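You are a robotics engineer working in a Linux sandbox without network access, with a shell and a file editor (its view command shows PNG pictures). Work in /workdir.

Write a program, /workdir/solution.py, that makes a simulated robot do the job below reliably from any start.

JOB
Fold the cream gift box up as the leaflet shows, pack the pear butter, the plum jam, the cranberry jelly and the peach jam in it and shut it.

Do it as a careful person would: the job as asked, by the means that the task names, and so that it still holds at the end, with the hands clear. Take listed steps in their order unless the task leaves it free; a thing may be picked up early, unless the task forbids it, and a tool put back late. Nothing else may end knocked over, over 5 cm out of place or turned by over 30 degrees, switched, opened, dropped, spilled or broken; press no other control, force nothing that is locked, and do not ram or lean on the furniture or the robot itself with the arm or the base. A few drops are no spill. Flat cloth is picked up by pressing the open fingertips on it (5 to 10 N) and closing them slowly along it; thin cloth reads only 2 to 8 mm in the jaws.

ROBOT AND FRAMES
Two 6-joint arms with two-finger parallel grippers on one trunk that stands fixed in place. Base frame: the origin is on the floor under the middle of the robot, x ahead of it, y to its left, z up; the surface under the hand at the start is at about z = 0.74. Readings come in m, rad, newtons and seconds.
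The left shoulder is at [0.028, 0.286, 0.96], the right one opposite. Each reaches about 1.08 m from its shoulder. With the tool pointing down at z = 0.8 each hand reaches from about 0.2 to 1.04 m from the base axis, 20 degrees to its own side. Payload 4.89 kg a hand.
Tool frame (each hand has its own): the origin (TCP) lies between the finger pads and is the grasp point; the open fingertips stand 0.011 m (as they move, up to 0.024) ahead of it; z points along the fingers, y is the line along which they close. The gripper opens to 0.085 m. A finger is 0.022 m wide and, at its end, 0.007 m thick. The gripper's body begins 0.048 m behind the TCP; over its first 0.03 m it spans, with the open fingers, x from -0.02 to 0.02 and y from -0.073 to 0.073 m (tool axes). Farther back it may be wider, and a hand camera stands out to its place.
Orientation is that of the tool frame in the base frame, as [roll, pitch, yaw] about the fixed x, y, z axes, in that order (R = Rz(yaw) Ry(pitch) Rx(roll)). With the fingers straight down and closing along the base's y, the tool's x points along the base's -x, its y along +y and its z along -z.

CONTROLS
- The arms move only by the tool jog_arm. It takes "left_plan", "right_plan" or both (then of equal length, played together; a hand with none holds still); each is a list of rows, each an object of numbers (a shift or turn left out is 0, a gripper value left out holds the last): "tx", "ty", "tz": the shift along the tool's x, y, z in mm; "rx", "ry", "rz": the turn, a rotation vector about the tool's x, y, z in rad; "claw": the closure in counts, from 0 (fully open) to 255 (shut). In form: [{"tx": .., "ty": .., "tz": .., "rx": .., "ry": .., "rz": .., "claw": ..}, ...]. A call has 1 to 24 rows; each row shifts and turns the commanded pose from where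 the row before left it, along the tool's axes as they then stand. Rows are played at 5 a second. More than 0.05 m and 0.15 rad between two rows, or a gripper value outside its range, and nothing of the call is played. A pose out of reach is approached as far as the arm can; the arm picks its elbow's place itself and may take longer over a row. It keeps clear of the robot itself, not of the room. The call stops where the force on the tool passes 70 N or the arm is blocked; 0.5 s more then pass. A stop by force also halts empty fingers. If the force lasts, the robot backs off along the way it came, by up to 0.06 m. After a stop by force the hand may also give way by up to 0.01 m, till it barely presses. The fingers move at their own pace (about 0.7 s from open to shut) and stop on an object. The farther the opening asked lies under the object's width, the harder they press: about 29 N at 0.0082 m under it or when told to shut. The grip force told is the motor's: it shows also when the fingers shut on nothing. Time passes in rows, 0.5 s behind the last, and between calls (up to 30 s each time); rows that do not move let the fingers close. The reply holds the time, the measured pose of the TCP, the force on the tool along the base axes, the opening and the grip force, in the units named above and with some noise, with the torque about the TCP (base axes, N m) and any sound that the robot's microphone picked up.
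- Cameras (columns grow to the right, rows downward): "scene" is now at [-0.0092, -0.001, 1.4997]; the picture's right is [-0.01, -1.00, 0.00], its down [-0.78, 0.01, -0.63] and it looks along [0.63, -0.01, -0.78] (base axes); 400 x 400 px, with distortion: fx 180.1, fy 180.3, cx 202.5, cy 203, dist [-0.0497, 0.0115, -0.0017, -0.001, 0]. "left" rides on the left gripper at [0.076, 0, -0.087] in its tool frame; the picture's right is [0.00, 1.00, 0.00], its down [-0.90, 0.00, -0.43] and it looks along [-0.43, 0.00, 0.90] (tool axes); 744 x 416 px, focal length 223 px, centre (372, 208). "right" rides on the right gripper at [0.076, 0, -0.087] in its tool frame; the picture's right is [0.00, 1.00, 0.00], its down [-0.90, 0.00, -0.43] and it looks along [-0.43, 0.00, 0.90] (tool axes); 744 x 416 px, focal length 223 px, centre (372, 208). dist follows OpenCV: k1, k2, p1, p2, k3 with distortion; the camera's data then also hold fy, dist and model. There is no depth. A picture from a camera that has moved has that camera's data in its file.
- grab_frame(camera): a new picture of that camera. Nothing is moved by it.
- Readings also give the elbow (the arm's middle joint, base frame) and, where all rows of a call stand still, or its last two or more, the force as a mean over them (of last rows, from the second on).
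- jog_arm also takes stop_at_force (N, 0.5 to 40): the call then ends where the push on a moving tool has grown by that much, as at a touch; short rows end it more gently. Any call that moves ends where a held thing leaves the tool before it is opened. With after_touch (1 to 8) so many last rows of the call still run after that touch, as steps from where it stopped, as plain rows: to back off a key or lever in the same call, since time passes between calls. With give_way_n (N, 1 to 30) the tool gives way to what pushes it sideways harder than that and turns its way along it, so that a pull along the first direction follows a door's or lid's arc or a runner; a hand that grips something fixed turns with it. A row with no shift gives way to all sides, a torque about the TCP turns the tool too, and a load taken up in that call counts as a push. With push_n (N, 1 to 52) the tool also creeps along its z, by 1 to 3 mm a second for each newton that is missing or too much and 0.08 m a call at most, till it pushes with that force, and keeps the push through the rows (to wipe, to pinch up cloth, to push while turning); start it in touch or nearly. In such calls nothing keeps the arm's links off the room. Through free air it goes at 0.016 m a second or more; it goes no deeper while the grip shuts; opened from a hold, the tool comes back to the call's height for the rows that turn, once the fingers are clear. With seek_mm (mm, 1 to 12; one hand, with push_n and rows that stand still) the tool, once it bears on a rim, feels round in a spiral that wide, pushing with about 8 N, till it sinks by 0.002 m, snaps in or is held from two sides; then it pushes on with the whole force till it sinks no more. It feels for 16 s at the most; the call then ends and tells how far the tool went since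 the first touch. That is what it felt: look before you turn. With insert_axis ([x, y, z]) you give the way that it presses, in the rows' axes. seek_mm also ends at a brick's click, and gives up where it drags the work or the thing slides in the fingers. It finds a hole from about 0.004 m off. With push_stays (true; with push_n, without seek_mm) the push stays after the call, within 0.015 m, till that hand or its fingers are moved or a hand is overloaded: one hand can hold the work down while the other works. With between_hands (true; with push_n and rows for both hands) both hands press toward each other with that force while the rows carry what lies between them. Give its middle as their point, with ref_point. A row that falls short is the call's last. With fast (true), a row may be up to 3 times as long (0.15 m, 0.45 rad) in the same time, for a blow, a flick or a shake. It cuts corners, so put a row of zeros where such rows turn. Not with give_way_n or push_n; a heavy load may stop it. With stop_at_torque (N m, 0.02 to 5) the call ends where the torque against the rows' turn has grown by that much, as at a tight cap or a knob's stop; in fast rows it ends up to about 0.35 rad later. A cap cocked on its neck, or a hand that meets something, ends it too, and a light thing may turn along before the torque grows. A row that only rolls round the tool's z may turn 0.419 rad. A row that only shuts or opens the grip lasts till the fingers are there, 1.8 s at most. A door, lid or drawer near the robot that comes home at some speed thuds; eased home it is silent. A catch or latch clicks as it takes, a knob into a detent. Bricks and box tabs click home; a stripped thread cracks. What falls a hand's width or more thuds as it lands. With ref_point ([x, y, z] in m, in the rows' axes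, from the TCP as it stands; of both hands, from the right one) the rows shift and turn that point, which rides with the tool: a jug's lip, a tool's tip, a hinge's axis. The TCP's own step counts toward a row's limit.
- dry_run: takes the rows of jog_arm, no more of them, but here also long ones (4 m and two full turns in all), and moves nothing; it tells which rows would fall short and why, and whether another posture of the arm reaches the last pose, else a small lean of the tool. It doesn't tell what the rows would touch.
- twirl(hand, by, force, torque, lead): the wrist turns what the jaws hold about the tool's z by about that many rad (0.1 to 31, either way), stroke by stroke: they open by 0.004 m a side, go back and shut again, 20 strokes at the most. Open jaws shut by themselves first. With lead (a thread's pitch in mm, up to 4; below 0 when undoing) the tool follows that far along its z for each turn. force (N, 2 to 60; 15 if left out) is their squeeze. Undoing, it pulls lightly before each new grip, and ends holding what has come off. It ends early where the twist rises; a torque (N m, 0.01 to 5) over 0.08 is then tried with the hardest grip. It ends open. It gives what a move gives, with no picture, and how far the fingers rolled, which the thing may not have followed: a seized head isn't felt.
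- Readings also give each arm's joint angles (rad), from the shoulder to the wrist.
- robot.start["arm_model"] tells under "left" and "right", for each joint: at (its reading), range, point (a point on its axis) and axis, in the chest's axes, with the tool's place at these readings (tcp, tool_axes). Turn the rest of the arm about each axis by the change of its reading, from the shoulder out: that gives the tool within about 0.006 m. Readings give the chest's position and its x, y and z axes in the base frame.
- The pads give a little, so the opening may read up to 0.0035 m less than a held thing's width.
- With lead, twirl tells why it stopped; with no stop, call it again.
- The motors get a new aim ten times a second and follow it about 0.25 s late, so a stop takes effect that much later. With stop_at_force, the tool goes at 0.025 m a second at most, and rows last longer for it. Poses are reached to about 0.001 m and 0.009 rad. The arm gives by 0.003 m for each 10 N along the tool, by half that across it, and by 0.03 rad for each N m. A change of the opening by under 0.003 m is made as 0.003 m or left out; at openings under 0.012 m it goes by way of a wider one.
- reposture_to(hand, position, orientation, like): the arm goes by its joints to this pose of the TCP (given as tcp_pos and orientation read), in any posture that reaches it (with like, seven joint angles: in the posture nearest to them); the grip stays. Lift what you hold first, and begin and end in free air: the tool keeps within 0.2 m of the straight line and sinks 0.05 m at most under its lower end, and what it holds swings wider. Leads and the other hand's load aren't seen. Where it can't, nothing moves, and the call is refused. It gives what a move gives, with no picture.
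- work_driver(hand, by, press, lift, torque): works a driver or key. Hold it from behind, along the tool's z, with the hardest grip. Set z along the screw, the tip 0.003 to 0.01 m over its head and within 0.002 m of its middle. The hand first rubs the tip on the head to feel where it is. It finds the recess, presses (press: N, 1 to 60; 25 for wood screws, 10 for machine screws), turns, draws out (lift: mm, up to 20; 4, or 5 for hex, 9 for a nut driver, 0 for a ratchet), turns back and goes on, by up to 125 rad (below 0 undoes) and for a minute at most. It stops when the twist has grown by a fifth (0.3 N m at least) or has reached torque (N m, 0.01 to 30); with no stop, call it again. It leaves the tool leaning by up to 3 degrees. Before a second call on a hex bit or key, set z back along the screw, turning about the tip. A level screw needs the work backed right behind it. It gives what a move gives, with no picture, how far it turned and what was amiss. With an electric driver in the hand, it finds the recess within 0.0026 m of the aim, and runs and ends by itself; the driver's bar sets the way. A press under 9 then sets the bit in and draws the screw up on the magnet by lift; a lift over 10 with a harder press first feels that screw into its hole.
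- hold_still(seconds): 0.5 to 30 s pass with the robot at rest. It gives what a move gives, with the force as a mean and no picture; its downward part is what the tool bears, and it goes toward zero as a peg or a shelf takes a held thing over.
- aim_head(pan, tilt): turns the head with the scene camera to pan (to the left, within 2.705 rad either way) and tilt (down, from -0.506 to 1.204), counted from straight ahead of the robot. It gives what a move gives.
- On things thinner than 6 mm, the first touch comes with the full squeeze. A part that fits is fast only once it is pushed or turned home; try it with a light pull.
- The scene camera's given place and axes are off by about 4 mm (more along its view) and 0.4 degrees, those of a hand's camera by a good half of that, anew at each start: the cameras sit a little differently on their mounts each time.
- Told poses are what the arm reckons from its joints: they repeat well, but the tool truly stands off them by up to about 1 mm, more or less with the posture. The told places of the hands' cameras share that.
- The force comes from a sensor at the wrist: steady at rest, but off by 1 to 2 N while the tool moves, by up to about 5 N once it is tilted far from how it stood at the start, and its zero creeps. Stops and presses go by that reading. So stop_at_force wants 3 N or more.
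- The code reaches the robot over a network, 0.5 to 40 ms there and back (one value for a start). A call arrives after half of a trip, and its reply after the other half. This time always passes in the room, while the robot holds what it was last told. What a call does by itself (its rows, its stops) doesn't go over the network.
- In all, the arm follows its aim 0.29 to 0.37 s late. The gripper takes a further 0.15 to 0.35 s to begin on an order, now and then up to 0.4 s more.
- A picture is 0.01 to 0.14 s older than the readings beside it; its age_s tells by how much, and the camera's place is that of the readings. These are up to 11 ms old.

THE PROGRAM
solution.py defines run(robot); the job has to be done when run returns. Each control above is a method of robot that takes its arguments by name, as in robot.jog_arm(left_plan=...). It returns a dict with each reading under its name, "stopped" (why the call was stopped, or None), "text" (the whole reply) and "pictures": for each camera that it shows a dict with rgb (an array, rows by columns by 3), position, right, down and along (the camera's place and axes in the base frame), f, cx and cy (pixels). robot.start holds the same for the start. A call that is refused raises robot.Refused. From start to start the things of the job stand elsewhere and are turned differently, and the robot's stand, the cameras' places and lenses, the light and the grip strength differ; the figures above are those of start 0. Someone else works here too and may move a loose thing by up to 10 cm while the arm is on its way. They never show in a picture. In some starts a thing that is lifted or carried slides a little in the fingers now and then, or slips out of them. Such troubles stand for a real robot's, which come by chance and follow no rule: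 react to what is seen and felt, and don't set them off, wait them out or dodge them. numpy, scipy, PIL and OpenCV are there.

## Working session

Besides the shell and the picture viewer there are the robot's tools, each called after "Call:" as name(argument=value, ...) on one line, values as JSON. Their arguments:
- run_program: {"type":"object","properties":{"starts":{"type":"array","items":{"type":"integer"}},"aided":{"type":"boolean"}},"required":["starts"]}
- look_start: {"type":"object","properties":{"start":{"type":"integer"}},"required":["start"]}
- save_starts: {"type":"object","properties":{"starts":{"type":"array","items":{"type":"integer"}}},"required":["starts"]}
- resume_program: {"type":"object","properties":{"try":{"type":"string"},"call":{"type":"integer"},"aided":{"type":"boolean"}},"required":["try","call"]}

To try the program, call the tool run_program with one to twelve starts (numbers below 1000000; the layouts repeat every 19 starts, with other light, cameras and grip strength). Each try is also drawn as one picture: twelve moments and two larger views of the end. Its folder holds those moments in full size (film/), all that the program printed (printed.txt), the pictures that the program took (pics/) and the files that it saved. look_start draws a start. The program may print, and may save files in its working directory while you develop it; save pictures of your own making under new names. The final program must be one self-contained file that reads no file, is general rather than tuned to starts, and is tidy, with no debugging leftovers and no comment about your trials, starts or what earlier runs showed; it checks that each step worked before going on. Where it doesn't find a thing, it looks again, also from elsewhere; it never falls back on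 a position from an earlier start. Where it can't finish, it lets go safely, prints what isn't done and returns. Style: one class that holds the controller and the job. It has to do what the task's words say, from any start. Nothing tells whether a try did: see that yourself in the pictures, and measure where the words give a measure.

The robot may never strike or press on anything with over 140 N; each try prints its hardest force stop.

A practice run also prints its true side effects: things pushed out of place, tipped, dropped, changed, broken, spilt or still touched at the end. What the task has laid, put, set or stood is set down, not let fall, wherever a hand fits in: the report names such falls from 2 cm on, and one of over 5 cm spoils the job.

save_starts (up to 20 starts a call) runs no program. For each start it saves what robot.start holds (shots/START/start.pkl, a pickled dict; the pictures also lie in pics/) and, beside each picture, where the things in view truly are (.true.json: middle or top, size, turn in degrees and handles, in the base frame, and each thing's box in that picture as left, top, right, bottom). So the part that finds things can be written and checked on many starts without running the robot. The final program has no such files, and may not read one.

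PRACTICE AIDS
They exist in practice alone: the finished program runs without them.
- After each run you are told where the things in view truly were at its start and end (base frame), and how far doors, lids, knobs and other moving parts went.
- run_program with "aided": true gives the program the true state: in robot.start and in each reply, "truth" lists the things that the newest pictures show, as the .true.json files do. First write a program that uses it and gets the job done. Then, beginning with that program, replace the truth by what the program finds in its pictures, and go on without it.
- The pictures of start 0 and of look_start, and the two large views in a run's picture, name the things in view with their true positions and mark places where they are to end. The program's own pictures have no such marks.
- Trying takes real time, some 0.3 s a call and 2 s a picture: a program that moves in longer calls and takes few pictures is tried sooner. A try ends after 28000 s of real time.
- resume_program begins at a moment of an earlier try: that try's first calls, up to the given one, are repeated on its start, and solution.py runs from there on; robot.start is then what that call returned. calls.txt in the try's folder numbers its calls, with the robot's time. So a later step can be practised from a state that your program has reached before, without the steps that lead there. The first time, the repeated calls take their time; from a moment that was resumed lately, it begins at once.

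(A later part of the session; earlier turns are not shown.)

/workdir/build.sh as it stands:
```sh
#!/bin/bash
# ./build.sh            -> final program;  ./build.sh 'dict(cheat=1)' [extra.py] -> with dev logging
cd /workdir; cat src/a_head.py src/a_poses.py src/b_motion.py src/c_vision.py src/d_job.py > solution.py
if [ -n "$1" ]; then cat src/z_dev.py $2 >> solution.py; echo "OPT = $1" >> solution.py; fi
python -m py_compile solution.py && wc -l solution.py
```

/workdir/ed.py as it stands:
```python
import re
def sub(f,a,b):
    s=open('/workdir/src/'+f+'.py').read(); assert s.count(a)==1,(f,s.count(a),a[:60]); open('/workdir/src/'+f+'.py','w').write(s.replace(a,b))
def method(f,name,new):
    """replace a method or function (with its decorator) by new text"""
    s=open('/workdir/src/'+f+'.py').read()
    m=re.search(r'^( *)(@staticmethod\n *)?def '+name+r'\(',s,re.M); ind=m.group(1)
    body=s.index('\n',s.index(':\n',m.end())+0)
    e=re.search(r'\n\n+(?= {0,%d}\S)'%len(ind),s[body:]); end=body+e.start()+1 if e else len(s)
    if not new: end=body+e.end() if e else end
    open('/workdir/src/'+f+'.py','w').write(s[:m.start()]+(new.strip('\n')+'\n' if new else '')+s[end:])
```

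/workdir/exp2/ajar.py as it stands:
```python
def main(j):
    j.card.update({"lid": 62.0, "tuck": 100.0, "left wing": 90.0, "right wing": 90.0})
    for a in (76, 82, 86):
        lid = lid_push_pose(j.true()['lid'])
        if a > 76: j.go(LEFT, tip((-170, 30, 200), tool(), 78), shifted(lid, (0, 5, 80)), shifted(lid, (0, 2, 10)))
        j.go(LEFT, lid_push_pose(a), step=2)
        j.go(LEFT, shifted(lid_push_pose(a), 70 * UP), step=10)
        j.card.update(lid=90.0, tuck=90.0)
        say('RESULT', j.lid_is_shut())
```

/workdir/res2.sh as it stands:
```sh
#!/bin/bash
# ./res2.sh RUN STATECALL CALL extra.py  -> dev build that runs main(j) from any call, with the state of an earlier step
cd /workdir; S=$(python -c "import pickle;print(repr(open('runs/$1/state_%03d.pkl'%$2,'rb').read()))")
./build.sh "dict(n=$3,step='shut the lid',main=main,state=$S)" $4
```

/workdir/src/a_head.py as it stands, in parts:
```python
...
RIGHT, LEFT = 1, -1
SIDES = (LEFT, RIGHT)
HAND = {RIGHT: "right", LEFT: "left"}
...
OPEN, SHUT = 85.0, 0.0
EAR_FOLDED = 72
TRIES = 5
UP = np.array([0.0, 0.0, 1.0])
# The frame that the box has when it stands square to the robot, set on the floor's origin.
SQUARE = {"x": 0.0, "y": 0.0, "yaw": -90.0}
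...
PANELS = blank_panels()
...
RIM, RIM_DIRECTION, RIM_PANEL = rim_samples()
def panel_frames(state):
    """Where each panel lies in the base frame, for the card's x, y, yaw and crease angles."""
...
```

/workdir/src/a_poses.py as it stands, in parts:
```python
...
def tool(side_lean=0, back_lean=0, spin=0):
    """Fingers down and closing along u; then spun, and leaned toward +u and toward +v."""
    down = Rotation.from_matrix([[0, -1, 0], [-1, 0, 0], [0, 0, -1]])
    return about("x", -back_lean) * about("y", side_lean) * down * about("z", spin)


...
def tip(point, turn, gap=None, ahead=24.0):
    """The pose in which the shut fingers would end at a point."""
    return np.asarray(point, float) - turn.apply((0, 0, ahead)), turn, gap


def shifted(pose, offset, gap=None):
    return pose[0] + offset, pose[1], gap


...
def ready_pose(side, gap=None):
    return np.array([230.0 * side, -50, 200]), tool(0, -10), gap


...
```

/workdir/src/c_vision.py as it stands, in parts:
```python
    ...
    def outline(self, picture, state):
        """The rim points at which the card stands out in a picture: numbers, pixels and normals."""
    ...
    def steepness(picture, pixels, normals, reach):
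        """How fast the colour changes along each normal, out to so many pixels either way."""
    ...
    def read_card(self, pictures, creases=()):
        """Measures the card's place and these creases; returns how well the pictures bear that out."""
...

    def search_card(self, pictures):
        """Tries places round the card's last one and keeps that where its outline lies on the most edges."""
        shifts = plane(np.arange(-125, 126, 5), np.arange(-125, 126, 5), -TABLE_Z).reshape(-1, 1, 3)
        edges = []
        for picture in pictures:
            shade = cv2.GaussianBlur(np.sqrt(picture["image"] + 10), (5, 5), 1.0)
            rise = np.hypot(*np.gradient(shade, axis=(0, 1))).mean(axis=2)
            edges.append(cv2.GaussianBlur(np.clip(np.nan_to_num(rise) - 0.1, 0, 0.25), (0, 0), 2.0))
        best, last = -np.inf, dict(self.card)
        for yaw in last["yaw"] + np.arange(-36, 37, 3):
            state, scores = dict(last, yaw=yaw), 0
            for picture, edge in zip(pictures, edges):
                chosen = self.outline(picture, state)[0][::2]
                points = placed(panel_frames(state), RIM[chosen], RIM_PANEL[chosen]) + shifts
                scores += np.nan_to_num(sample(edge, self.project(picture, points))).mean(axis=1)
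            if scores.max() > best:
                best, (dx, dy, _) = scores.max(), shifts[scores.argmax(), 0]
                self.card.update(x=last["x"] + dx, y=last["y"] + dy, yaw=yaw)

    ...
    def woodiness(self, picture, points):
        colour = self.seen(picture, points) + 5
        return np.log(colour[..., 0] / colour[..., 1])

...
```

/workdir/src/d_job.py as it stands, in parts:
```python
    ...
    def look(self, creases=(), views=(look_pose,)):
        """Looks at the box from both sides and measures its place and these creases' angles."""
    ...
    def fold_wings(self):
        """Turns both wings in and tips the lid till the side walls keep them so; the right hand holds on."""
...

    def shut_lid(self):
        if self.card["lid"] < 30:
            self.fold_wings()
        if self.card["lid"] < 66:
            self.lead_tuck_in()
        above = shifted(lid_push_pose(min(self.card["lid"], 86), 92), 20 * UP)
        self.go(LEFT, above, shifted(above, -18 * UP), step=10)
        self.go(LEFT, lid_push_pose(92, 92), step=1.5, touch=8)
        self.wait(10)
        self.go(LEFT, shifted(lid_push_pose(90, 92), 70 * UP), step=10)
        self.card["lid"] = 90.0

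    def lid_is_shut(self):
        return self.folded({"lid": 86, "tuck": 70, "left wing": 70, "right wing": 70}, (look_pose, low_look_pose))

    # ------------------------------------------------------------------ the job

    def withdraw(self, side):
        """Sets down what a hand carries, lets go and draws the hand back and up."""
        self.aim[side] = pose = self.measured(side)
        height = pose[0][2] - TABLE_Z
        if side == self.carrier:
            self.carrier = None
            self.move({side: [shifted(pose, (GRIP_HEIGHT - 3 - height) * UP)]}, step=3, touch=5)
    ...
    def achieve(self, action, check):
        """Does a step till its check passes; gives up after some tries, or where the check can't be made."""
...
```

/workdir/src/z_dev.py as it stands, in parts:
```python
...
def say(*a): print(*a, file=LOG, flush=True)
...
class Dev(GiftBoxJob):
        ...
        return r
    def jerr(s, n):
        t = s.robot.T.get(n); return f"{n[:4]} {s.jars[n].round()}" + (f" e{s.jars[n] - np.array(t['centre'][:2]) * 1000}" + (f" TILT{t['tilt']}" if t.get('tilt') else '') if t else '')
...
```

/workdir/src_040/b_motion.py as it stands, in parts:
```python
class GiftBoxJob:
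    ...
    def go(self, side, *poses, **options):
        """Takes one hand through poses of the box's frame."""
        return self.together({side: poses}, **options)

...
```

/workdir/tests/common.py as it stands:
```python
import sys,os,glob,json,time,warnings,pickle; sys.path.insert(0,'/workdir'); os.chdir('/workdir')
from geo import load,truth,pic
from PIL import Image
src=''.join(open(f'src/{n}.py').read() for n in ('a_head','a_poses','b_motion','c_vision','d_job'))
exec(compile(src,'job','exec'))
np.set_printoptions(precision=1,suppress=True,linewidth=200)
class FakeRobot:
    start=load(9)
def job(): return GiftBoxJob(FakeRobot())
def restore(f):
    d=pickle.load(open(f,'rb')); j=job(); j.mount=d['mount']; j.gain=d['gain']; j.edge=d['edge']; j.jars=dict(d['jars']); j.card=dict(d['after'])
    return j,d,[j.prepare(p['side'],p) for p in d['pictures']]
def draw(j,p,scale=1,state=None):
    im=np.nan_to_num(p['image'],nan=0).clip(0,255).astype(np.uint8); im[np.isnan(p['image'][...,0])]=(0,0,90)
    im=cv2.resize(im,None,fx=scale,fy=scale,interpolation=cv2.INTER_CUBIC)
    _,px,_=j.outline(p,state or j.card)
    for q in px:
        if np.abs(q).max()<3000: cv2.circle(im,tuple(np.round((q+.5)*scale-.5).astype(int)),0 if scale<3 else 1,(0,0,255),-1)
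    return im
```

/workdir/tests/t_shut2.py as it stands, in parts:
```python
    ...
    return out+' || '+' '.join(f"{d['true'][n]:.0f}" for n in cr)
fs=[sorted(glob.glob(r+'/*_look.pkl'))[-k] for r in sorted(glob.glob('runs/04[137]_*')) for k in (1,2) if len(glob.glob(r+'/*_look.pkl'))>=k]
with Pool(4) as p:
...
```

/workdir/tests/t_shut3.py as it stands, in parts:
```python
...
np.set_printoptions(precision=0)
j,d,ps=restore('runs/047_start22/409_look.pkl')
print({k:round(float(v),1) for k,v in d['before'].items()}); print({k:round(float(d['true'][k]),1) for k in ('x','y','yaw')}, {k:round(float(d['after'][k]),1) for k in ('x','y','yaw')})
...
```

Call:
resume_program(try="043_start22", call=399, aided=true)

```text
start 22: the program ran to its end; ended at 906 s after 32 calls; force stops 0; side effects: none; picture: runs/048_start22/film.png
truly, at the start (base frame, m): cream gift box middle [0.717, 0.041, 0.741], turned -115.0 degrees; pear butter middle [0.916, 0.381, 0.758], turned 136.0 degrees; cream gift box inside top [0.721, 0.039, 0.742], turned -115.0 degrees; plum jam middle [0.811, 0.269, 0.758], turned 153.0 degrees; cranberry jelly middle [0.892, -0.279, 0.758], turned 65.0 degrees; peach jam middle [0.777, -0.367, 0.758], turned 146.0 degrees; cream gift box right inner wall middle [0.637, -0.135, 0.741], turned to 0.0 degrees (shut 90.0, open 0.0); cream gift box right wall top middle [0.65, -0.105, 0.741], turned to 0.0 degrees (shut 90.0, open 0.0); cream gift box right outer wall middle [0.664, -0.075, 0.741], turned to -0.0 degrees (shut 90.0, open 0.0); cream gift box right front ear middle [0.59, -0.031, 0.741], turned to -0.0 degrees (shut 90.0, open 0.0); cream gift box right back ear middle [0.745, -0.102, 0.741], turned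 to 0.0 degrees (shut 90.0, open 0.0); cream gift box left front ear middle [0.688, 0.184, 0.741], turned to -0.0 degrees (shut 90.0, open 0.0); cream gift box front wall middle [0.638, 0.077, 0.741], turned to 0.0 degrees (shut 90.0, open 0.0); cream gift box right lid wing middle [0.829, -0.132, 0.741], turned to 0.0 degrees (shut 90.0, open 0.0); cream gift box left wall top middle [0.783, 0.187, 0.741], turned to 0.0 degrees (shut 90.0, open 0.0); cream gift box left outer wall middle [0.77, 0.156, 0.741], turned to -0.0 degrees (shut 90.0, open 0.0)
truly, at the end (base frame, m): cream gift box middle [0.698, 0.006, 0.741], turned -90.0 degrees; cream gift box right wall top middle [0.699, -0.088, 0.803], turned to 89.9 degrees (shut 90.0, open 0.0); cream gift box left wall top middle [0.698, 0.099, 0.803], turned to 87.2 degrees (shut 90.0, open 0.0); cream gift box right lid wing middle [0.696, -0.083, 0.783], turned to 88.3 degrees (shut 90.0, open 0.0); cream gift box left lid wing middle [0.695, 0.094, 0.783], turned to 88.7 degrees (shut 90.0, open 0.0); cream gift box right outer wall middle [0.699, -0.09, 0.772], turned to 89.6 degrees (shut 90.0, open 0.0); cream gift box left outer wall middle [0.698, 0.102, 0.772], turned to 89.6 degrees (shut 90.0, open 0.0); cream gift box lid middle [0.698, 0.006, 0.806], turned to 85.1 degrees (shut 90.0, open 0.0); cream gift box tuck flap middle [0.644, 0.005, 0.782], turned to 94.1 degrees (shut 90.0, open 0.0); cream gift box front wall middle [0.642, 0.005, 0.772], turned to 89.1 degrees (shut 90.0, open 0.0); cream gift box back wall middle [0.754, 0.006, 0.772], turned to 91.2 degrees (shut 90.0, open 0.0)
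truly, parts that move: cream gift box right inner wall turns from 90 (shut) to 0 (open) degrees: 0 at the start, 0 to 90.4 on the way, 90.1 at the end; cream gift box right wall top turns from 90 (shut) to 0 (open) degrees: 0 at the start, 0 to 90 on the way, 89.9 at the end; cream gift box right outer wall turns from 90 (shut) to 0 (open) degrees: -0 at the start, -0 to 89.6 on the way, 89.6 at the end; cream gift box right front ear turns from 90 (shut) to 0 (open) degrees: -0 at the start, -0 to -0 on the way, -0 at the end; cream gift box right back ear turns from 90 (shut) to 0 (open) degrees: 0 at the start, 0 to 0 on the way, 0 at the end; cream gift box left front ear turns from 90 (shut) to 0 (open) degrees: -0 at the start, -0 to -0 on the way, -0 at the end; cream gift box front wall turns from 90 (shut) to 0 (open) degrees: 0 at the start, 0 to 89.5 on the way, 89.1 at the end; cream gift box right lid wing turns from 90 (shut) to 0 (open) degrees: 0 at the start, -0.1 to 92.9 on the way, 88.3 at the end
```

```bash
cd /workdir && r=$(ls runs | tail -1); echo $r; sed 's/| box.*//' runs/$r/dev.txt | cut -c1-150 | grep -E "L=|T=|w=|STEP|TROUBLE|LOOK|STOP|RESULT"
```

```text
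048_start22
[400] 842s     l[-4.9 16.6 64. ] F[-1.2  1.1  2.2] g77.6 e0.8/6 | L=77 T=100 rw=88 lw=89 
[408] 851s LOOK 0.92 at 697 7 -89.5 moved 0.7 L=89(77) T=114(100) lw=93(89) rw=83(88) B=90(91) F=90(89) |  
RESULT True
[411] 865s     l[-5.2 12.6 60.1] F[-0.3  1.9  2. ] g77.6 e0.9/5 | L=82 T=97 
[419] 874s LOOK 0.94 at 697 6 -89.5 moved 0.3 L=89(82) T=89(97) lw=93(89) rw=83(88) B=90(91) F=90(89) |  
RESULT True
[422] 888s     l[-5.4  9.  57.1] F[-0.7  1.2  1.7] g77.6 e1.1/4 | L=85 T=94 
[430] 897s LOOK 0.89 at 698 6 -89.4 moved 1.0 L=86(85) T=61(94) lw=96(89) rw=84(88) B=90(91) F=90(89) |  
RESULT False
```

```bash
cd /workdir && cd tests && cat > t_shut4.py <<'EOF'
from common import *
np.set_printoptions(precision=0)
LID=list(PANELS).index('lid')
def marks(j,ps,st):
    out=[]
    for p in ps:
        ch,px,nm=j.outline(p,st); k=RIM_PANEL[ch]==LID
        o,steep=j.steepness(p,px[k],nm[k],3); steep=steep[np.isfinite(steep).all(axis=1)]
        out.append(np.minimum(steep[:,np.abs(o)<=1].max(axis=1)/2.0,1))
    return np.concatenate(out)
fs=['runs/047_start22/409_look.pkl']+sorted(glob.glob('runs/048*/*_look.pkl'))+[sorted(glob.glob(r+'/*_look.pkl'))[-1] for r in sorted(glob.glob('runs/04[13]_*')) if r[-2:] not in ('27',) and glob.glob(r+'/*_look.pkl')]
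for f in fs:
    j,d,ps=restore(f)
    if len(ps)<4: continue
    j.card=dict(d['before'],lid=90,tuck=90); j.read_card(ps)
    print(f[5:16],f"{d['true']['lid']:.0f}",np.array([100*marks(j,ps,dict(j.card,lid=L)).mean() for L in range(91,64,-1)]).astype(int))
EOF
python t_shut4.py
```

```text
047_start22 71 [89 72 72 70 63 61 60 59 57 56 55 56 56 57 60 64 68 71 76 80 79 76 70 64 60 56 54]
048_start22 77 [95 98 98 94 87 84 80 79 81 84 88 91 98 99 99 95 89 84 79 75 73 72 72 71 70 69 68]
048_start22 82 [98 99 99 96 91 89 91 96 99 98 96 90 85 80 77 74 73 71 71 71 70 69 68 68 68 68 68]
048_start22 85 [99 99 99 98 99 99 99 94 89 85 83 80 77 76 74 73 73 73 73 72 71 71 70 69 69 69 69]
041_start14 91 [99 99 98 91 87 85 84 84 84 83 80 78 78 77 77 76 76 76 75 75 74 73 73 72 72 72 72]
041_start15 91 [99 97 93 86 84 84 84 84 83 81 81 80 79 78 77 76 75 74 74 73 73 72 72 71 71 72 71]
041_start16 91 [99 98 96 91 87 85 83 83 83 82 80 78 77 77 76 75 74 74 73 73 72 72 72 72 71 71 70]
041_start17 91 [99 99 97 90 86 85 85 84 84 83 82 81 80 79 77 77 76 75 75 74 73 72 72 71 71 71 70]
041_start18 91 [99 99 94 89 85 85 84 84 84 83 82 81 80 79 78 77 77 77 76 74 74 73 73 73 72 72 71]
041_start20 91 [99 96 92 89 86 84 83 82 81 81 79 77 76 76 75 75 74 74 73 73 72 72 71 70 69 69 69]
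041_start21 91 [99 98 88 84 83 82 82 82 81 80 79 79 78 77 77 76 75 75 74 74 73 72 72 71 71 70 69]
043_start19 91 [99 98 95 90 86 85 84 84 83 82 81 81 80 79 78 77 77 76 75 74 74 73 72 72 71 70 70]
043_start22 91 [99 97 92 85 81 80 80 80 79 78 77 75 75 75 73 73 72 72 71 71 71 70 70 69 69 69 68]
043_start23 91 [99 99 98 90 87 85 85 85 85 84 82 81 81 80 78 78 76 76 75 75 74 74 73 72 72 71 70]
043_start24 91 [99 98 97 91 86 85 85 86 85 83 82 81 81 80 79 78 78 77 76 75 74 73 73 72 72 71 71]
043_start25 91 [99 99 95 92 86 85 84 85 85 83 82 80 79 79 79 78 77 76 75 75 74 73 73 72 72 71 70]
043_start28 91 [99 97 95 90 85 83 83 84 83 82 80 79 78 77 77 76 75 75 74 74 73 72 71 71 70 70 69]
043_start29 91 [98 97 94 88 85 83 82 82 80 78 77 76 75 75 74 74 73 73 73 73 72 72 72 72 72 72 73]
043_start34 91 [99 97 94 89 85 85 85 85 84 82 80 79 78 78 77 77 76 75 75 74 73 72 71 71 71 71 70]
043_start35 91 [100  99  97  89  85  84  84  84  83  82  82  80  80  79  78  77  75  74  74  73  73  72  72  72  71  71  70]
```

```bash
cd /workdir && python - <<'EOF'
from ed import *
sub('c_vision','''    def search_card(self, pictures):
''','''    def lid_opening(self, pictures):
        """The most open angle at which the lid's rim shows all along; the box's own rim fits a shut lid anyway."""
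        for angle in range(40, 93):
            marks = []
            for picture in pictures:
                chosen, pixels, normals = self.outline(picture, dict(self.card, lid=angle, tuck=90))
                own = RIM_PANEL[chosen] == list(PANELS).index("lid")
                marks += [*self.steepness(picture, pixels[own], normals[own], 1)[1].max(axis=1)]
            if np.nanmean(np.minimum(marks, 2)) > 1.9:
                return angle
        return None

    def stray_flaps(self, pictures):
        """The lid's flaps that show outside the walls, where the table should show from above."""
        floor, run = panel_frames(self.card)[0], np.linspace(-1, 1, 15)[:, None]
        lines = {"lid": (0, 0, 63) + run * (80, 50, 0), "table": (0, 75, 63) + run * (90, 0, 0),
                 "tuck": (0, -70, 63) + run * (70, 0, 0),
                 **{f"{HAND[side]} wing": (112 * side, -5, 63) + run * (0, 35, 0) for side in SIDES}}
        wood = {name: max(np.nanmedian(self.woodiness(picture, (line @ floor[:3, :3].T + floor[:3, 3])[None]))
                          for picture in pictures) for name, line in lines.items()}
        self.wood = wood
        return [name for name in list(lines)[2:] if wood[name] < 0.7 * wood["lid"] + 0.3 * wood["table"]]

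    def search_card(self, pictures):
''')
EOF
cd tests && cat > t_shut4.py <<'EOF'
from common import *
fs=['runs/047_start22/409_look.pkl']+sorted(glob.glob('runs/048*/*_look.pkl'))+[sorted(glob.glob(r+'/*_look.pkl'))[-1] for r in sorted(glob.glob('runs/0[45]*')) if r[5:8] not in ('047','048') and glob.glob(r+'/*_look.pkl')]
for f in fs:
    j,d,ps=restore(f)
    if len(ps)<4 or d['before']['lid']<80: continue
    j.card=dict(d['before'],lid=90,tuck=90); r=j.read_card(ps); t=time.time()
    print(f[5:16],f"{d['true']['lid'] if d['true'] else 0:.0f} {r:.2f}",j.lid_opening(ps),j.stray_flaps(ps[:2]),' '.join(f'{v:.2f}' for v in getattr(j,'wood',{}).values()),f'{time.time()-t:.1f}')
EOF
python t_shut4.py
```

```text
047_start22 71 0.88 92 ['tuck'] 0.03 0.27 0.04 0.26 0.25 1.1
048_start22 77 0.90 76 [] 0.03 0.27 0.28 0.26 0.25 0.8
048_start22 82 0.92 81 [] 0.05 0.27 0.28 0.26 0.25 0.9
048_start22 85 0.93 85 [] 0.04 0.27 0.28 0.26 0.26 1.0
040_start11 91 0.93 89 [] 0.03 0.26 0.23 0.22 0.21 1.1
040_start12 91 0.92 89 [] 0.05 0.28 0.30 0.25 0.28 1.0
040_start13 91 0.92 89 [] 0.03 0.28 0.26 0.25 0.26 1.1
040_start7/ 91 0.92 89 [] 0.04 0.24 0.25 0.23 0.23 1.0
041_start14 91 0.92 89 [] 0.04 0.26 0.22 0.20 0.21 1.1
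041_start15 91 0.91 90 [] 0.03 0.25 0.26 0.24 0.26 1.1
041_start16 91 0.93 89 [] 0.03 0.26 0.25 0.23 0.23 1.0
041_start17 91 0.92 89 [] 0.04 0.23 0.29 0.24 0.26 1.1
041_start18 91 0.90 90 [] 0.04 0.28 0.26 0.24 0.25 1.0
041_start20 91 0.90 90 [] 0.03 0.24 0.24 0.21 0.21 1.1
041_start21 91 0.91 90 [] 0.04 0.31 0.27 0.29 0.27 1.1
043_start19 91 0.93 89 [] 0.02 0.29 0.28 0.29 0.27 1.0
043_start22 91 0.91 90 [] 0.06 0.27 0.29 0.26 0.25 1.0
043_start23 91 0.91 89 [] 0.03 0.26 0.27 0.26 0.26 1.0
043_start24 91 0.91 89 [] 0.03 0.27 0.26 0.26 0.24 1.1
043_start25 91 0.91 89 [] 0.03 0.27 0.29 0.25 0.28 1.0
043_start28 91 0.92 89 [] 0.07 0.29 0.32 0.29 0.29 1.0
043_start29 91 0.91 90 [] 0.04 0.25 0.25 0.18 0.24 1.0
043_start34 91 0.92 90 [] 0.03 0.26 0.25 0.23 0.25 1.0
043_start35 91 0.92 89 [] 0.08 0.32 0.31 0.28 0.31 1.0
```

```bash
cd /workdir && python - <<'EOF'
from ed import *
method('c_vision','lid_opening','''
    def lid_angle(self, pictures):
        """The most open angle at which the lid's rim shows all along; the box's own rim fits a shut lid anyway."""
        for angle in range(40, 93):
            marks = []
            for picture in pictures:
                chosen, pixels, normals = self.outline(picture, dict(self.card, lid=angle, tuck=90))
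                own = RIM_PANEL[chosen] == list(PANELS).index("lid")
                marks += [*self.steepness(picture, pixels[own], normals[own], 1)[1].max(axis=1)]
            if np.nanmean(np.minimum(marks, 2)) > 1.9:
                return angle
        return TUCK_ENTERED
''')
method('c_vision','stray_flaps','''
    def stray_flaps(self, pictures):
        """The lid's flaps that show outside the walls, where pictures from above should show the table."""
        floor, run = panel_frames(self.card)[0], np.linspace(-1, 1, 15)[None, :, None]
        lines = {f"{HAND[side]} wing": (112 * side, -5, 63) + run * (0, 35, 0) for side in SIDES}
        lines["tuck"] = (0, -70, 63) + run * (70, 0, 0)
        return [flap for flap, line in lines.items() if all(
            np.median(self.woodiness(picture, line @ floor[:3, :3].T + floor[:3, 3])) < 0.12 for picture in pictures)]
''')
sub('a_head','EAR_FOLDED = 72\n','''EAR_FOLDED = 72
# The lid's angle from which its tuck flap reaches below the top of the front wall.
TUCK_ENTERED = 66
''')
method('d_job','folded','''
    def folded(self, goal):
        """Looks whether these creases stand at their angles, or above."""
        self.look(list(goal))
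        return all(self.card[crease] >= angle for crease, angle in goal.items())
''')
sub('d_job','''    def shut_lid(self):
        if self.card["lid"] < 30:
            self.fold_wings()
        if self.card["lid"] < 66:
''','''    def lift_lid(self):
        """Opens the lid halfway again by its tuck flap, which has come down in front of the wall."""
        self.go(RIGHT, tip((190, -72, 130), tool(60), SHUT), tip((130, -72, 50), tool(60)))
        self.go(RIGHT, *(tip((68, v, w), tool(60)) for v, w in ((-72, 50), (-72, 80), (-50, 122))), step=4, touch=8)
        self.go(RIGHT, shifted(tip((68, -50, 122), tool(60)), (70, 0, 0)), ready_pose(RIGHT), step=15)
        self.card["lid"] = 52.0

    def shut_lid(self):
        if self.card["lid"] >= TUCK_ENTERED and self.card["tuck"] < 65:
            self.lift_lid()
        if self.card["lid"] < 30:
            self.fold_wings()
        if self.card["lid"] < TUCK_ENTERED:
''')
method('d_job','lid_is_shut','''
    def lid_is_shut(self):
        """Looks whether the lid lies flat and none of its flaps sticks out."""
        creases = ["lid", "tuck", "left wing", "right wing"] if self.card["lid"] < TUCK_ENTERED else []
        pictures = self.look(creases, (look_pose, low_look_pose))
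        if self.card["lid"] < TUCK_ENTERED:
            return False
        strays = self.stray_flaps(pictures[:2])
        self.card.update(lid=self.lid_angle(pictures), tuck=50.0 if "tuck" in strays else 90.0)
        return self.card["lid"] > 86 and not strays
''')
sub('z_dev','''    def jerr(s, n):''','''    def lid_angle(s, pictures):
        r = super().lid_angle(pictures); say(f'  [{s.robot.n}] LID {r} strays {s.stray_flaps(pictures[:2])}'); return r
    def jerr(s, n):''')
EOF
sed -i 's/j.lid_opening/j.lid_angle/' tests/t_shut4.py; cd tests; python t_shut4.py | awk '{print $1,$2,$4,$5}' | paste - - - - ; cd ..
cat > exp2/reshut.py <<'EOF'
def main(j):
    j.card.update({"lid": 90.0, "tuck": 90.0, "left wing": 90.0, "right wing": 90.0})
    say('FIRST', j.lid_is_shut())
    say('RESULT', j.achieve(j.shut_lid, j.lid_is_shut))
EOF
./res2.sh 043_start22 384 402 exp2/reshut.py
```

```text
047_start22 71 92 ['tuck']	048_start22 77 76 []	048_start22 82 81 []	048_start22 85 85 []
040_start11 91 89 []	040_start12 91 89 []	040_start13 91 89 []	040_start7/ 91 89 []
041_start14 91 89 []	041_start15 91 90 []	041_start16 91 89 []	041_start17 91 89 []
041_start18 91 90 []	041_start20 91 90 []	041_start21 91 90 []	043_start19 91 89 []
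043_start22 91 90 []	043_start23 91 89 []	043_start24 91 89 []	043_start25 91 89 []
043_start28 91 89 []	043_start29 91 90 []	043_start34 91 90 []	043_start35 91 89 []
1421 solution.py
```

Call:
resume_program(try="047_start22", call=402, aided=true)

```text
start 22: the program ran to its end; ended at 1208 s after 140 calls; force stops 0; side effects: none; picture: runs/049_start22/film.png
truly, at the start (base frame, m): cream gift box middle [0.717, 0.041, 0.741], turned -115.0 degrees; pear butter middle [0.916, 0.381, 0.758], turned 136.0 degrees; cream gift box inside top [0.721, 0.039, 0.742], turned -115.0 degrees; plum jam middle [0.811, 0.269, 0.758], turned 153.0 degrees; cranberry jelly middle [0.892, -0.279, 0.758], turned 65.0 degrees; peach jam middle [0.777, -0.367, 0.758], turned 146.0 degrees; cream gift box right inner wall middle [0.637, -0.135, 0.741], turned to 0.0 degrees (shut 90.0, open 0.0); cream gift box right wall top middle [0.65, -0.105, 0.741], turned to 0.0 degrees (shut 90.0, open 0.0); cream gift box right outer wall middle [0.664, -0.075, 0.741], turned to -0.0 degrees (shut 90.0, open 0.0); cream gift box right front ear middle [0.59, -0.031, 0.741], turned to -0.0 degrees (shut 90.0, open 0.0); cream gift box right back ear middle [0.745, -0.102, 0.741], turned to 0.0 degrees (shut 90.0, open 0.0); cream gift box left front ear middle [0.688, 0.184, 0.741], turned to -0.0 degrees (shut 90.0, open 0.0); cream gift box front wall middle [0.638, 0.077, 0.741], turned to 0.0 degrees (shut 90.0, open 0.0); cream gift box right lid wing middle [0.829, -0.132, 0.741], turned to 0.0 degrees (shut 90.0, open 0.0); cream gift box left wall top middle [0.783, 0.187, 0.741], turned to 0.0 degrees (shut 90.0, open 0.0); cream gift box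 left outer wall middle [0.77, 0.156, 0.741], turned to -0.0 degrees (shut 90.0, open 0.0)
truly, at the end (base frame, m): peach jam middle [0.724, -0.022, 0.76], turned 146.0 degrees; cream gift box right wall top middle [0.742, -0.084, 0.803], turned to 89.6 degrees (shut 90.0, open 0.0); cream gift box left wall top middle [0.743, 0.103, 0.803], turned to 87.3 degrees (shut 90.0, open 0.0); cream gift box right lid wing middle [0.737, -0.079, 0.798], turned to 88.6 degrees (shut 90.0, open 0.0); cream gift box left lid wing middle [0.737, 0.098, 0.798], turned to 88.6 degrees (shut 90.0, open 0.0); cream gift box right outer wall middle [0.742, -0.086, 0.772], turned to 89.6 degrees (shut 90.0, open 0.0); cream gift box left outer wall middle [0.743, 0.106, 0.772], turned to 89.6 degrees (shut 90.0, open 0.0); cream gift box tuck flap middle [0.669, 0.01, 0.824], turned to 47.6 degrees (shut 90.0, open 0.0); cream gift box lid middle [0.745, 0.01, 0.82], turned to 70.5 degrees (shut 90.0, open 0.0); cream gift box front wall middle [0.687, 0.01, 0.772], turned to 91.1 degrees (shut 90.0, open 0.0)
truly, parts that move: cream gift box right inner wall turns from 90 (shut) to 0 (open) degrees: 0 at the start, 0 to 90.4 on the way, 90.2 at the end; cream gift box right wall top turns from 90 (shut) to 0 (open) degrees: 0 at the start, 0 to 90 on the way, 89.6 at the end; cream gift box right outer wall turns from 90 (shut) to 0 (open) degrees: -0 at the start, -0 to 89.6 on the way, 89.6 at the end; cream gift box right front ear turns from 90 (shut) to 0 (open) degrees: -0 at the start, -0 to -0 on the way, -0 at the end; cream gift box right back ear turns from 90 (shut) to 0 (open) degrees: 0 at the start, 0 to 0 on the way, 0 at the end; cream gift box left front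 ear turns from 90 (shut) to 0 (open) degrees: -0 at the start, -0 to -0 on the way, -0 at the end; cream gift box front wall turns from 90 (shut) to 0 (open) degrees: 0 at the start, 0 to 91.2 on the way, 91.1 at the end; cream gift box right lid wing turns from 90 (shut) to 0 (open) degrees: 0 at the start, 0 to 93.3 on the way, 88.6 at the end
[438] check failed: lid_is_shut 
[464] check failed: lid_is_shut 
[490] check failed: lid_is_shut 
[516] check failed: lid_is_shut 
[542] check failed: lid_is_shut
```

```bash
cd /workdir && r=$(ls runs | tail -1); echo $r; sed 's/| box.*//' runs/$r/dev.txt | cut -c1-150 | grep -E "L=|T=|w=|STEP|TROUBLE|LOOK|STOP|RESULT|LID|FIRST"
```

```text
049_start22
[403] 855s     l[-229.5  -44.5  177. ] F[-0.1  0.   0.2] g76.0 e1.5/9 r[230.1 -46.2 176.2] F[ 0.   0.4 -0.6] g16.8 e0.4/3 | F=91 L=71 T=49 rw=88 lw=88
[409] 860s LOOK 0.88 at 696 8 -88.9 moved 0.9 B=90(91) F=90(91) |  
  [410] LID 92 strays ['tuck']
FIRST False
[413] 876s     r[ 68.5 -50.4 119.8] F[ 0.8 -1.3 -2. ] g0.0 e2.2/5 | L=42 T=43 
[414] 880s     r[230.4 -46.8 174.4] F[-0.6  0.5 -1.2] g0.0 e2.3/4 | T=46 
[415] 883s     l[-4.6 28.6 85.6] F[-0.4  0.6  0.2] g77.6 e0.5/9 | L=48 
[419] 890s     l[-4.9 26.  83. ] F[-0.3  0.4  0.1] g77.6 e0.4/8 | L=53 
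[420] 895s     r[ 10.5 -48.4  84.4] F[-0.6 -3.  -0.8] g0.0 e0.7/3 | L=60 T=97 
  [422] STOP stopped in row 3 (left hand): the held thing left the tool; the commanded pose i
[423] 900s     l[-4.9 21.  73.4] F[-0.3 -0.4  0. ] g76.0 e0.5/4 | F=89 L=69 T=59 
[425] 906s     l[-5.2  9.  56.8] F[-0.6  1.4  2.4] g76.0 e0.8/2 | L=86 T=56 
[426] 907s     l[-5.4  8.4 71.1] F[-0.4  0.1 -0.3] g76.0 e0.5/2 | L=76 
[427] 909s     l[ -4.4 -33.4  61.1] F[-0.  -0.6  0.8] g76.0 e0.6/3 | L=85 
[428] 911s     l[ -4.7 -34.6  55.8] F[-0.3  0.6  1.8] g76.0 e0.0/0 | F=91 L=88 T=48 
[430] 924s     l[ -4.7 -36.2 121.9] F[-0.1  0.  -0.5] g76.0 e0.8/1 | L=71 
[430] 924s STEP from 410: shut_lid  -> None |  
[437] 931s LOOK 0.88 at 703 8 -88.4 moved 6.8 B=90(91) F=90(91) |  
  [438] LID 66 strays ['tuck']
[438] 935s STEP from 430: lid_is_shut  -> False |  
[441] 948s     r[ 68.7 -50.4 120.1] F[ 0.4 -0.2 -2.2] g0.0 e2.0/4 | L=42 T=43 
[442] 951s     r[230.8 -46.7 175. ] F[ 0.1  0.5 -0.3] g0.0 e1.8/4 | T=46 
[443] 954s     l[-4.8 27.7 84.7] F[0.  0.3 0.4] g76.8 e1.2/7 | L=50 
[447] 961s     l[-5.2 25.8 82.2] F[-0.5  0.8  0.2] g76.8 e0.7/7 | L=53 
[448] 966s     r[ 10.3 -49.4  82.5] F[-1.3 -3.1 -0.3] g0.0 e1.8/4 | L=60 T=95 
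[449] 969s     l[-5.1 20.7 73.6] F[-0.3  1.5  2.5] g77.2 e0.2/7 r[ 10.4 -51.2  75.7] F[-0.9 -2.6 -0.8] g0.0 e1.6/4 | L=69 T=92 
[450] 971s     r[  10.  -136.8  109.9] F[-0.8  0.3 -1.1] g0.0 e1.2/2 | T=59 
[451] 974s     l[-4.9  8.5 56. ] F[-0.5  0.7  1. ] g76.8 e0.4/7 | L=87 
[452] 976s     l[-4.9  8.3 70.1] F[-0.1  0.2 -0.5] g76.8 e1.2/7 | L=75 
[453] 978s     l[ -4.7 -34.4  60.8] F[-0.1 -0.5  0.8] g76.8 e1.5/7 | L=85 
[454] 980s     l[ -4.7 -35.   55.7] F[-0.5 -0.1  1.9] g76.8 e0.0/0 | L=88 T=49 
[456] 992s     l[ -4.8 -35.9 122.3] F[-0.2  0.2 -0.3] g76.8 e0.4/0 | L=70 
[456] 992s STEP from 438: shut_lid  -> None |  
[463] 1000s LOOK 0.88 at 711 9 -88.6 moved 8.1 B=90(91) F=90(91) |  
  [464] LID 66 strays ['tuck']
[464] 1004s STEP from 456: lid_is_shut  -> False |  
[467] 1016s     r[ 69.5 -50.4 120.3] F[ 0.9 -1.  -2.9] g0.0 e2.3/4 | L=42 T=42 
[468] 1019s     r[231.6 -46.5 175.5] F[-0.6  0.2 -0.8] g0.0 e1.9/5 | T=46 
[469] 1022s     l[-4.6 28.5 84.9] F[0.2 0.7 0.3] g77.2 e0.6/2 | L=49 
[473] 1029s     l[-5.2 26.4 82.9] F[-0.2  0.9  0.6] g77.6 e0.5/2 | L=52 
[474] 1034s     r[ 10.6 -49.2  82.9] F[-0.8 -2.9 -1. ] g0.0 e1.6/5 | L=60 T=94 
[475] 1037s     l[-4.5 20.3 73.8] F[-0.5  1.3  2.3] g77.6 e0.6/2 r[ 10.4 -51.2  75.6] F[-1.2 -2.8 -1.1] g0.0 e1.8/5 | L=69 T=89 
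[476] 1039s     r[  10.7 -136.8  109.1] F[-0.7 -0.3 -1.1] g0.0 e2.1/4 | T=59 
[477] 1042s     l[-5.1  8.4 56.2] F[-0.2  0.7  1.3] g77.6 e0.4/2 | L=86 
[478] 1044s     l[-5.1  8.2 70.7] F[-0.4  0.1 -0.6] g77.2 e0.7/2 | L=75 
[479] 1046s     l[ -4.9 -33.9  60.9] F[-0.1 -0.3  1.1] g77.6 e0.8/2 | L=85 
[480] 1048s     l[ -4.7 -35.3  58.2] F[-1.4 -0.9  7.4] g67.9 e0.0/0 | L=88 T=46 
[482] 1060s     l[ -5.1 -35.6 119.4] F[-0.2 -0.2 -0.1] g76.8 e3.2/3 | L=71 
[482] 1060s STEP from 464: shut_lid  -> None |  
[489] 1068s LOOK 0.88 at 720 10 -88.6 moved 8.7 B=90(91) F=90(91) |  
  [490] LID 92 strays ['tuck']
[490] 1072s STEP from 482: lid_is_shut  -> False |  
[493] 1084s     r[ 68.4 -50.4 119.6] F[ 0.4 -1.1 -2.2] g0.0 e2.5/5 | L=42 T=43 
[494] 1088s     r[230.3 -45.8 175. ] F[-0.1  0.1 -1.5] g0.0 e1.5/5 | T=46 
[495] 1090s     l[-4.4 26.8 85.1] F[0.2 0.5 0.3] g77.2 e1.9/5 | L=50 
[499] 1098s     l[-4.7 24.9 82.7] F[-0.2  0.8  0.6] g77.2 e1.3/5 | L=54 
[500] 1103s     r[  9.6 -49.4  82.4] F[-2.2 -2.7  0. ] g0.0 e1.9/5 | L=62 T=90 
[501] 1105s     l[-4.9 19.6 73.8] F[-0.5  1.1  1.3] g77.2 e1.2/5 r[  9.9 -51.1  75.9] F[-0.7 -3.3 -0.8] g0.0 e1.3/5 | L=70 T=84 
[502] 1108s     r[  10.4 -136.6  109.2] F[-1.7  0.1 -1.3] g0.0 e1.9/4 | T=59 
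[503] 1111s     l[-4.7  6.8 55.9] F[-0.4  0.   1.6] g77.2 e2.0/4 | L=87 
[504] 1112s     l[-4.6  7.2 70.2] F[-0.7 -0.4 -0.1] g76.8 e2.0/7 | L=76 
[505] 1114s     l[ -5.2 -35.2  61. ] F[-0.2 -0.5  1.3] g77.2 e2.1/5 | L=85 
[506] 1116s     l[ -4.9 -36.2  55.9] F[-0.8 -0.3  2. ] g76.4 e0.0/0 | L=88 T=47 
[508] 1129s     l[ -5.2 -36.1 121.6] F[ 0.   0.  -0.3] g76.4 e1.0/6 | L=71 
[508] 1129s STEP from 490: shut_lid  -> None |  
[515] 1136s LOOK 0.88 at 730 11 -89.4 moved 10.3 B=90(91) F=90(91) |  
  [516] LID 92 strays ['tuck']
[516] 1140s STEP from 508: lid_is_shut  -> False |  
[519] 1153s     r[ 68.3 -50.4 119.6] F[ 0.4 -0.8 -2.4] g0.0 e2.4/5 | L=42 T=43 
[520] 1156s     r[229.6 -46.1 174.3] F[-0.2  0.5 -0.4] g0.0 e2.2/3 | T=46 
[521] 1159s     l[-4.7 28.2 84.3] F[0.  0.4 0.6] g77.2 e1.2/10 | L=50 
[525] 1166s     l[-4.9 26.1 81.5] F[-0.5  0.8  0.7] g77.2 e1.2/10 | L=54 
[526] 1171s     r[  9.6 -49.   81.7] F[-1.6 -2.7 -0.4] g0.0 e0.0/3 | L=63 T=87 
[527] 1173s     l[-5.3 20.2 72. ] F[-0.2  0.5  0.4] g77.2 e1.8/5 r[  9.8 -49.9  77.5] F[-1.3 -0.8 -1.2] g0.0 e0.6/3 | L=72 T=72 
[528] 1176s     r[   9.9 -136.3  111.6] F[-1.2 -0.2 -1.1] g0.0 e0.6/3 | T=59 
[529] 1179s     l[-5.1  8.5 55.7] F[-0.2  1.5  1.9] g77.2 e0.5/4 | L=87 T=57 
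[530] 1180s     l[-5.3  7.9 69.5] F[-0.7 -0.3 -0.5] g77.2 e1.8/8 | L=78 
[531] 1182s     l[ -4.9 -34.1  59.4] F[-0.4 -0.5  1.2] g77.2 e1.9/8 | L=86 
[532] 1184s     l[ -3.8 -34.6  57.9] F[-0.1 -0.7  7.9] g69.4 e0.0/0 | L=88 T=48 
[534] 1197s     l[ -5.8 -36.3 119.5] F[-0.3 -0.3 -0.5] g76.8 e3.2/9 | L=70 
[534] 1197s STEP from 516: shut_lid  -> None |  
[541] 1204s LOOK 0.88 at 743 11 -90.2 moved 13.2 B=90(91) F=90(91) |  
  [542] LID 92 strays ['tuck']
[542] 1208s STEP from 534: lid_is_shut  -> False |  
RESULT False
```

```bash
cd /workdir; for r in runs/04[013]_*; do grep -E "r\[ +(9|10|11)\.[0-9] +-(4|5)[0-9]\.[0-9]? +(7|8)[0-9]" $r/dev.txt | sed -E 's/^\[[0-9]+\] [0-9]+s +//; s/l\[[^r]*r\[/r[/; s/ g0.0 e[^|]*//; s/\| box/box/; s/r\[[^]]*\]//' | tr -s ' ' | tr '\n' ';' ; echo " $r"; done | cut -c1-170 | grep L=
```

```text
 F[ 3.1 -5.1 0.1]| L=56 T=107 box [0.6 2.4] -0.4; F[ 4.3 -5.5 -2. ]| L=63 T=110 box [0.6 2.4] -0.4; runs/040_start11
 F[ 2.4 -4.7 2.1]| L=55 T=108 box [2.5 1.5] 0.4; F[ 1.3 -5.1 0.9]| L=63 T=111 box [2.5 1.5] 0.4; runs/040_start12
 F[0.3 0.8 1.7]| L=55 T=107 box [1.8 3.2] -0.4; F[ 0.4 0.2 -0.2]| L=63 box [1.8 3.2] -0.4; runs/040_start13
 F[ 0.6 -4.2 3.8]| L=53 T=110 box [-0.5 0.8] 0.2; F[ 1.1 -4.5 2.9]| L=61 box [0.4 0.8] 0.2; runs/040_start7
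 F[ 0.2 -0.7 1.8]| L=54 T=110 box [1. 2.2] 0.4; F[-0.2 -0.5 -0.2]| L=62 T=112 box [1. 2.2] 0.4; runs/041_start14
 F[-2.7 -0.3 4.2]| L=55 T=108 box [0.4 1.9] -0.8; F[-4.5 0. 2.3]| L=63 box [0.4 1.9] -0.8; runs/041_start15
 F[-2.8 -1.7 3.8]| L=55 T=108 box [0.6 2.3] 0.3; F[-2.4 -1.3 1.6]| L=62 T=110 box [1.6 2.3] 0.3; runs/041_start16
 F[0.9 0. 1.6]| T=111 box [1.2 1.1] 0.3; F[ 1.6 -0.2 0.1]| L=61 T=113 box [1.2 1.1] 0.3; runs/041_start17
 F[-1.5 -2.9 -0.2]| L=55 T=110 box [0.2 2. ] -0.1; F[ 0.3 -4.3 -2.3]| L=63 T=113 box [0.2 2. ] -0.1; runs/041_start18
 F[-0.9 -0.7 3.7]| L=55 T=108 box [0.1 1.8] 0.5; F[-0.3 -0.4 1.8]| L=62 box [0.1 1.8] 0.5; runs/041_start20
 F[ 1.1 -0.9 1.8]| L=56 T=110 box [1.8 3.1] -0.1; F[ 1.1 -0.3 0.1]| L=64 box [1.8 3.1] -0.1; runs/041_start21
 F[ 1.5 -0.7 0.9]| L=56 T=107 box [0.6 3.4] -0.4; F[ 1.3 -0.7 -0.7]| L=65 box [0.6 5.4] -0.4; runs/043_start19
 F[-1.5 -2.2 0.6]| L=53 T=110 box [0.8 2.7] -0.7; F[-1.2 -2.3 -1. ]| L=60 T=112 box [0.8 2.7] -0.7; runs/043_start22
 F[ 0.9 -2.4 1.6]| L=54 T=109 box [0.3 2.5] 0.3; F[-0.2 -2.2 0.6]| L=62 T=111 box [0.3 2.5] 0.3; runs/043_start23
 F[ 0.3 -2.5 -0.7]| L=64 box [-0.1 4.3] -0.2; runs/043_start24
 F[-0.9 -2.2 1.8]| L=54 T=110 box [0.8 1.6] 0.7; F[-0.9 -2.9 0.5]| L=62 T=112 box [0.8 1.6] 0.7; runs/043_start25
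 F[ 0.1 -1. 2.8]| L=53 T=111 box [1.3 1.9] 0.3; F[-0.2 -0.8 1. ]| L=60 T=113 box [1.3 1.9] 0.3; runs/043_start28
 F[ 1.2 -2.8 -0.3]| L=63 box [0.7 4.4] 1.4; runs/043_start29
 F[-0.3 0.6 3.2]| L=54 T=111 box [-0.2 1. ] -0.1; F[0.6 0.8 2.1]| L=62 T=116 box [-0.2 1. ] -0.1; runs/043_start35
```

```bash
cd /workdir && for r in runs/043_start{19,24,29,34} runs/041_start20; do echo $r; n=$(grep "STEP from.*shut_lid" $r/dev.txt | head -1 | sed 's/^\[\([0-9]*\)\].*/\1/'); awk -F'[][]' -v a=$((n-11)) -v b=$((n-4)) '$2>=a && $2<=b' $r/dev.txt | sed -E 's/ [0-9]+s +/ /; s/ g[0-9.]+ e[0-9./]+//g' | tr -s ' ' | cut -c1-150 | grep -E "L=|T=|STOP"; done
```

```text
runs/043_start19
[399] l[-4.9 27.1 82.9] F[0.2 2.2 2.4] | L=54 | box [0.6 3.4] -0.4
[400] r[ 10.5 -48.3 86.8] F[ 1.5 -0.7 0.9] | L=56 T=107 | box [0.6 3.4] -0.4
[401] l[-5.3 22.3 75.2] F[0.5 4.5 3.9] r[ 9.6 -49.9 75.4] F[ 1.3 -0.7 -0.7] | L=65 | box [0.6 5.4] -0.4
[402] r[ 9.6 -135.6 109.6] F[ 1.5 2.4 -1.7] | L=67 T=104 | box [0.6 4.4] -0.4
[403] l[-5.1 9.2 56. ] F[0.2 2. 2.2] | L=87 T=92 | box [0.6 3.4] -0.4
runs/043_start24
[393] l[-4.6 25.7 82.9] F[-1. 1.7 2.4] | L=53 | box [-0.1 1.3] -0.2
[394] r[ 8.9 -47.8 85.1] F[-0.5 -3.3 0.1] | L=56 T=108 | box [-0.1 4.3] -0.2
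[395] l[-4.2 21.7 75.9] F[-0.3 3.5 5. ] r[ 9.6 -50. 77.3] F[ 0.3 -2.5 -0.7] | L=64 | box [-0.1 4.3] -0.2
[396] r[ 9.9 -135.5 111.9] F[ 0.1 -0.5 -1.1] | L=66 T=104 | box [-0.1 4.3] -0.2
[397] l[-4.3 8.4 56. ] F[0.1 1.7 2.7] | L=87 T=93 | box [-0.1 3.3] -0.2
runs/043_start29
[411] l[-5.5 27.5 84.1] F[-1.8 2.1 1.9] | L=52 | box [0.6 1.4] 0.4
[412] r[ 8.9 -48.4 85.3] F[ 1.5 -2.4 1.4] | L=55 T=106 | box [0.7 4.4] 1.4
[413] l[-5.3 23.4 77.1] F[1. 3.7 3.9] r[ 9.3 -50.2 77.9] F[ 1.2 -2.8 -0.3] | L=63 | box [0.7 4.4] 1.4
[414] r[ 9.5 -135.6 112. ] F[ 0.9 -0.3 0. ] | T=104 | box [0.7 4.4] 1.4
[415] l[-4.9 9.9 57.1] F[-0.8 1.8 1.9] | L=86 T=93 | box [0.7 3.4] 1.4
runs/043_start34
[417] l[-5.3 25.3 84.3] F[-0.1 2.5 3.1] | L=52 | box [-0.6 -0.4] -0.3
[418] r[ 8.6 -48.8 85.5] F[-3.5 -2.5 5.1] | L=55 T=109 | box [-0.6 2.6] -0.3
[419] l[-5.3 20.8 76.2] F[0.1 4.8 5.7] r[ 9. -50.4 77.5] F[-2.2 -1.9 3.8] | L=64 T=112 | box [-0.6 2.6] -0.3
[420] r[ 9. -136. 111.7] F[-2.7 0.9 3.9] | T=105 | box [-0.6 2.6] -0.3
[421] l[-4.9 7.9 57.3] F[-0.1 1.1 2.7] | L=86 T=94 | box [-0.6 1.6] -1.3
runs/041_start20
[376] l[-3.3 24.6 84.5] F[-0.3 0.5 2.8] | L=53 | box [0.1 0.8] 0.5
[377] r[ 9.3 -49.7 85.2] F[-0.9 -0.7 3.7] | L=55 T=108 | box [0.1 1.8] 0.5
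[378] l[-3.7 20.2 77.5] F[-0.6 3. 4.8] r[ 9.5 -51.9 78.2] F[-0.3 -0.4 1.8] | L=62 | box [0.1 1.8] 0.5
[379] r[ 10.4 -137.6 112.2] F[0.1 1.4 1.5] | L=64 T=105 | box [0.1 1.8] 0.5
[380] l[-3.8 7.1 58.4] F[-0.4 1.2 2.2] | L=84 T=95 | box [0.1 0.8] 0.5
```

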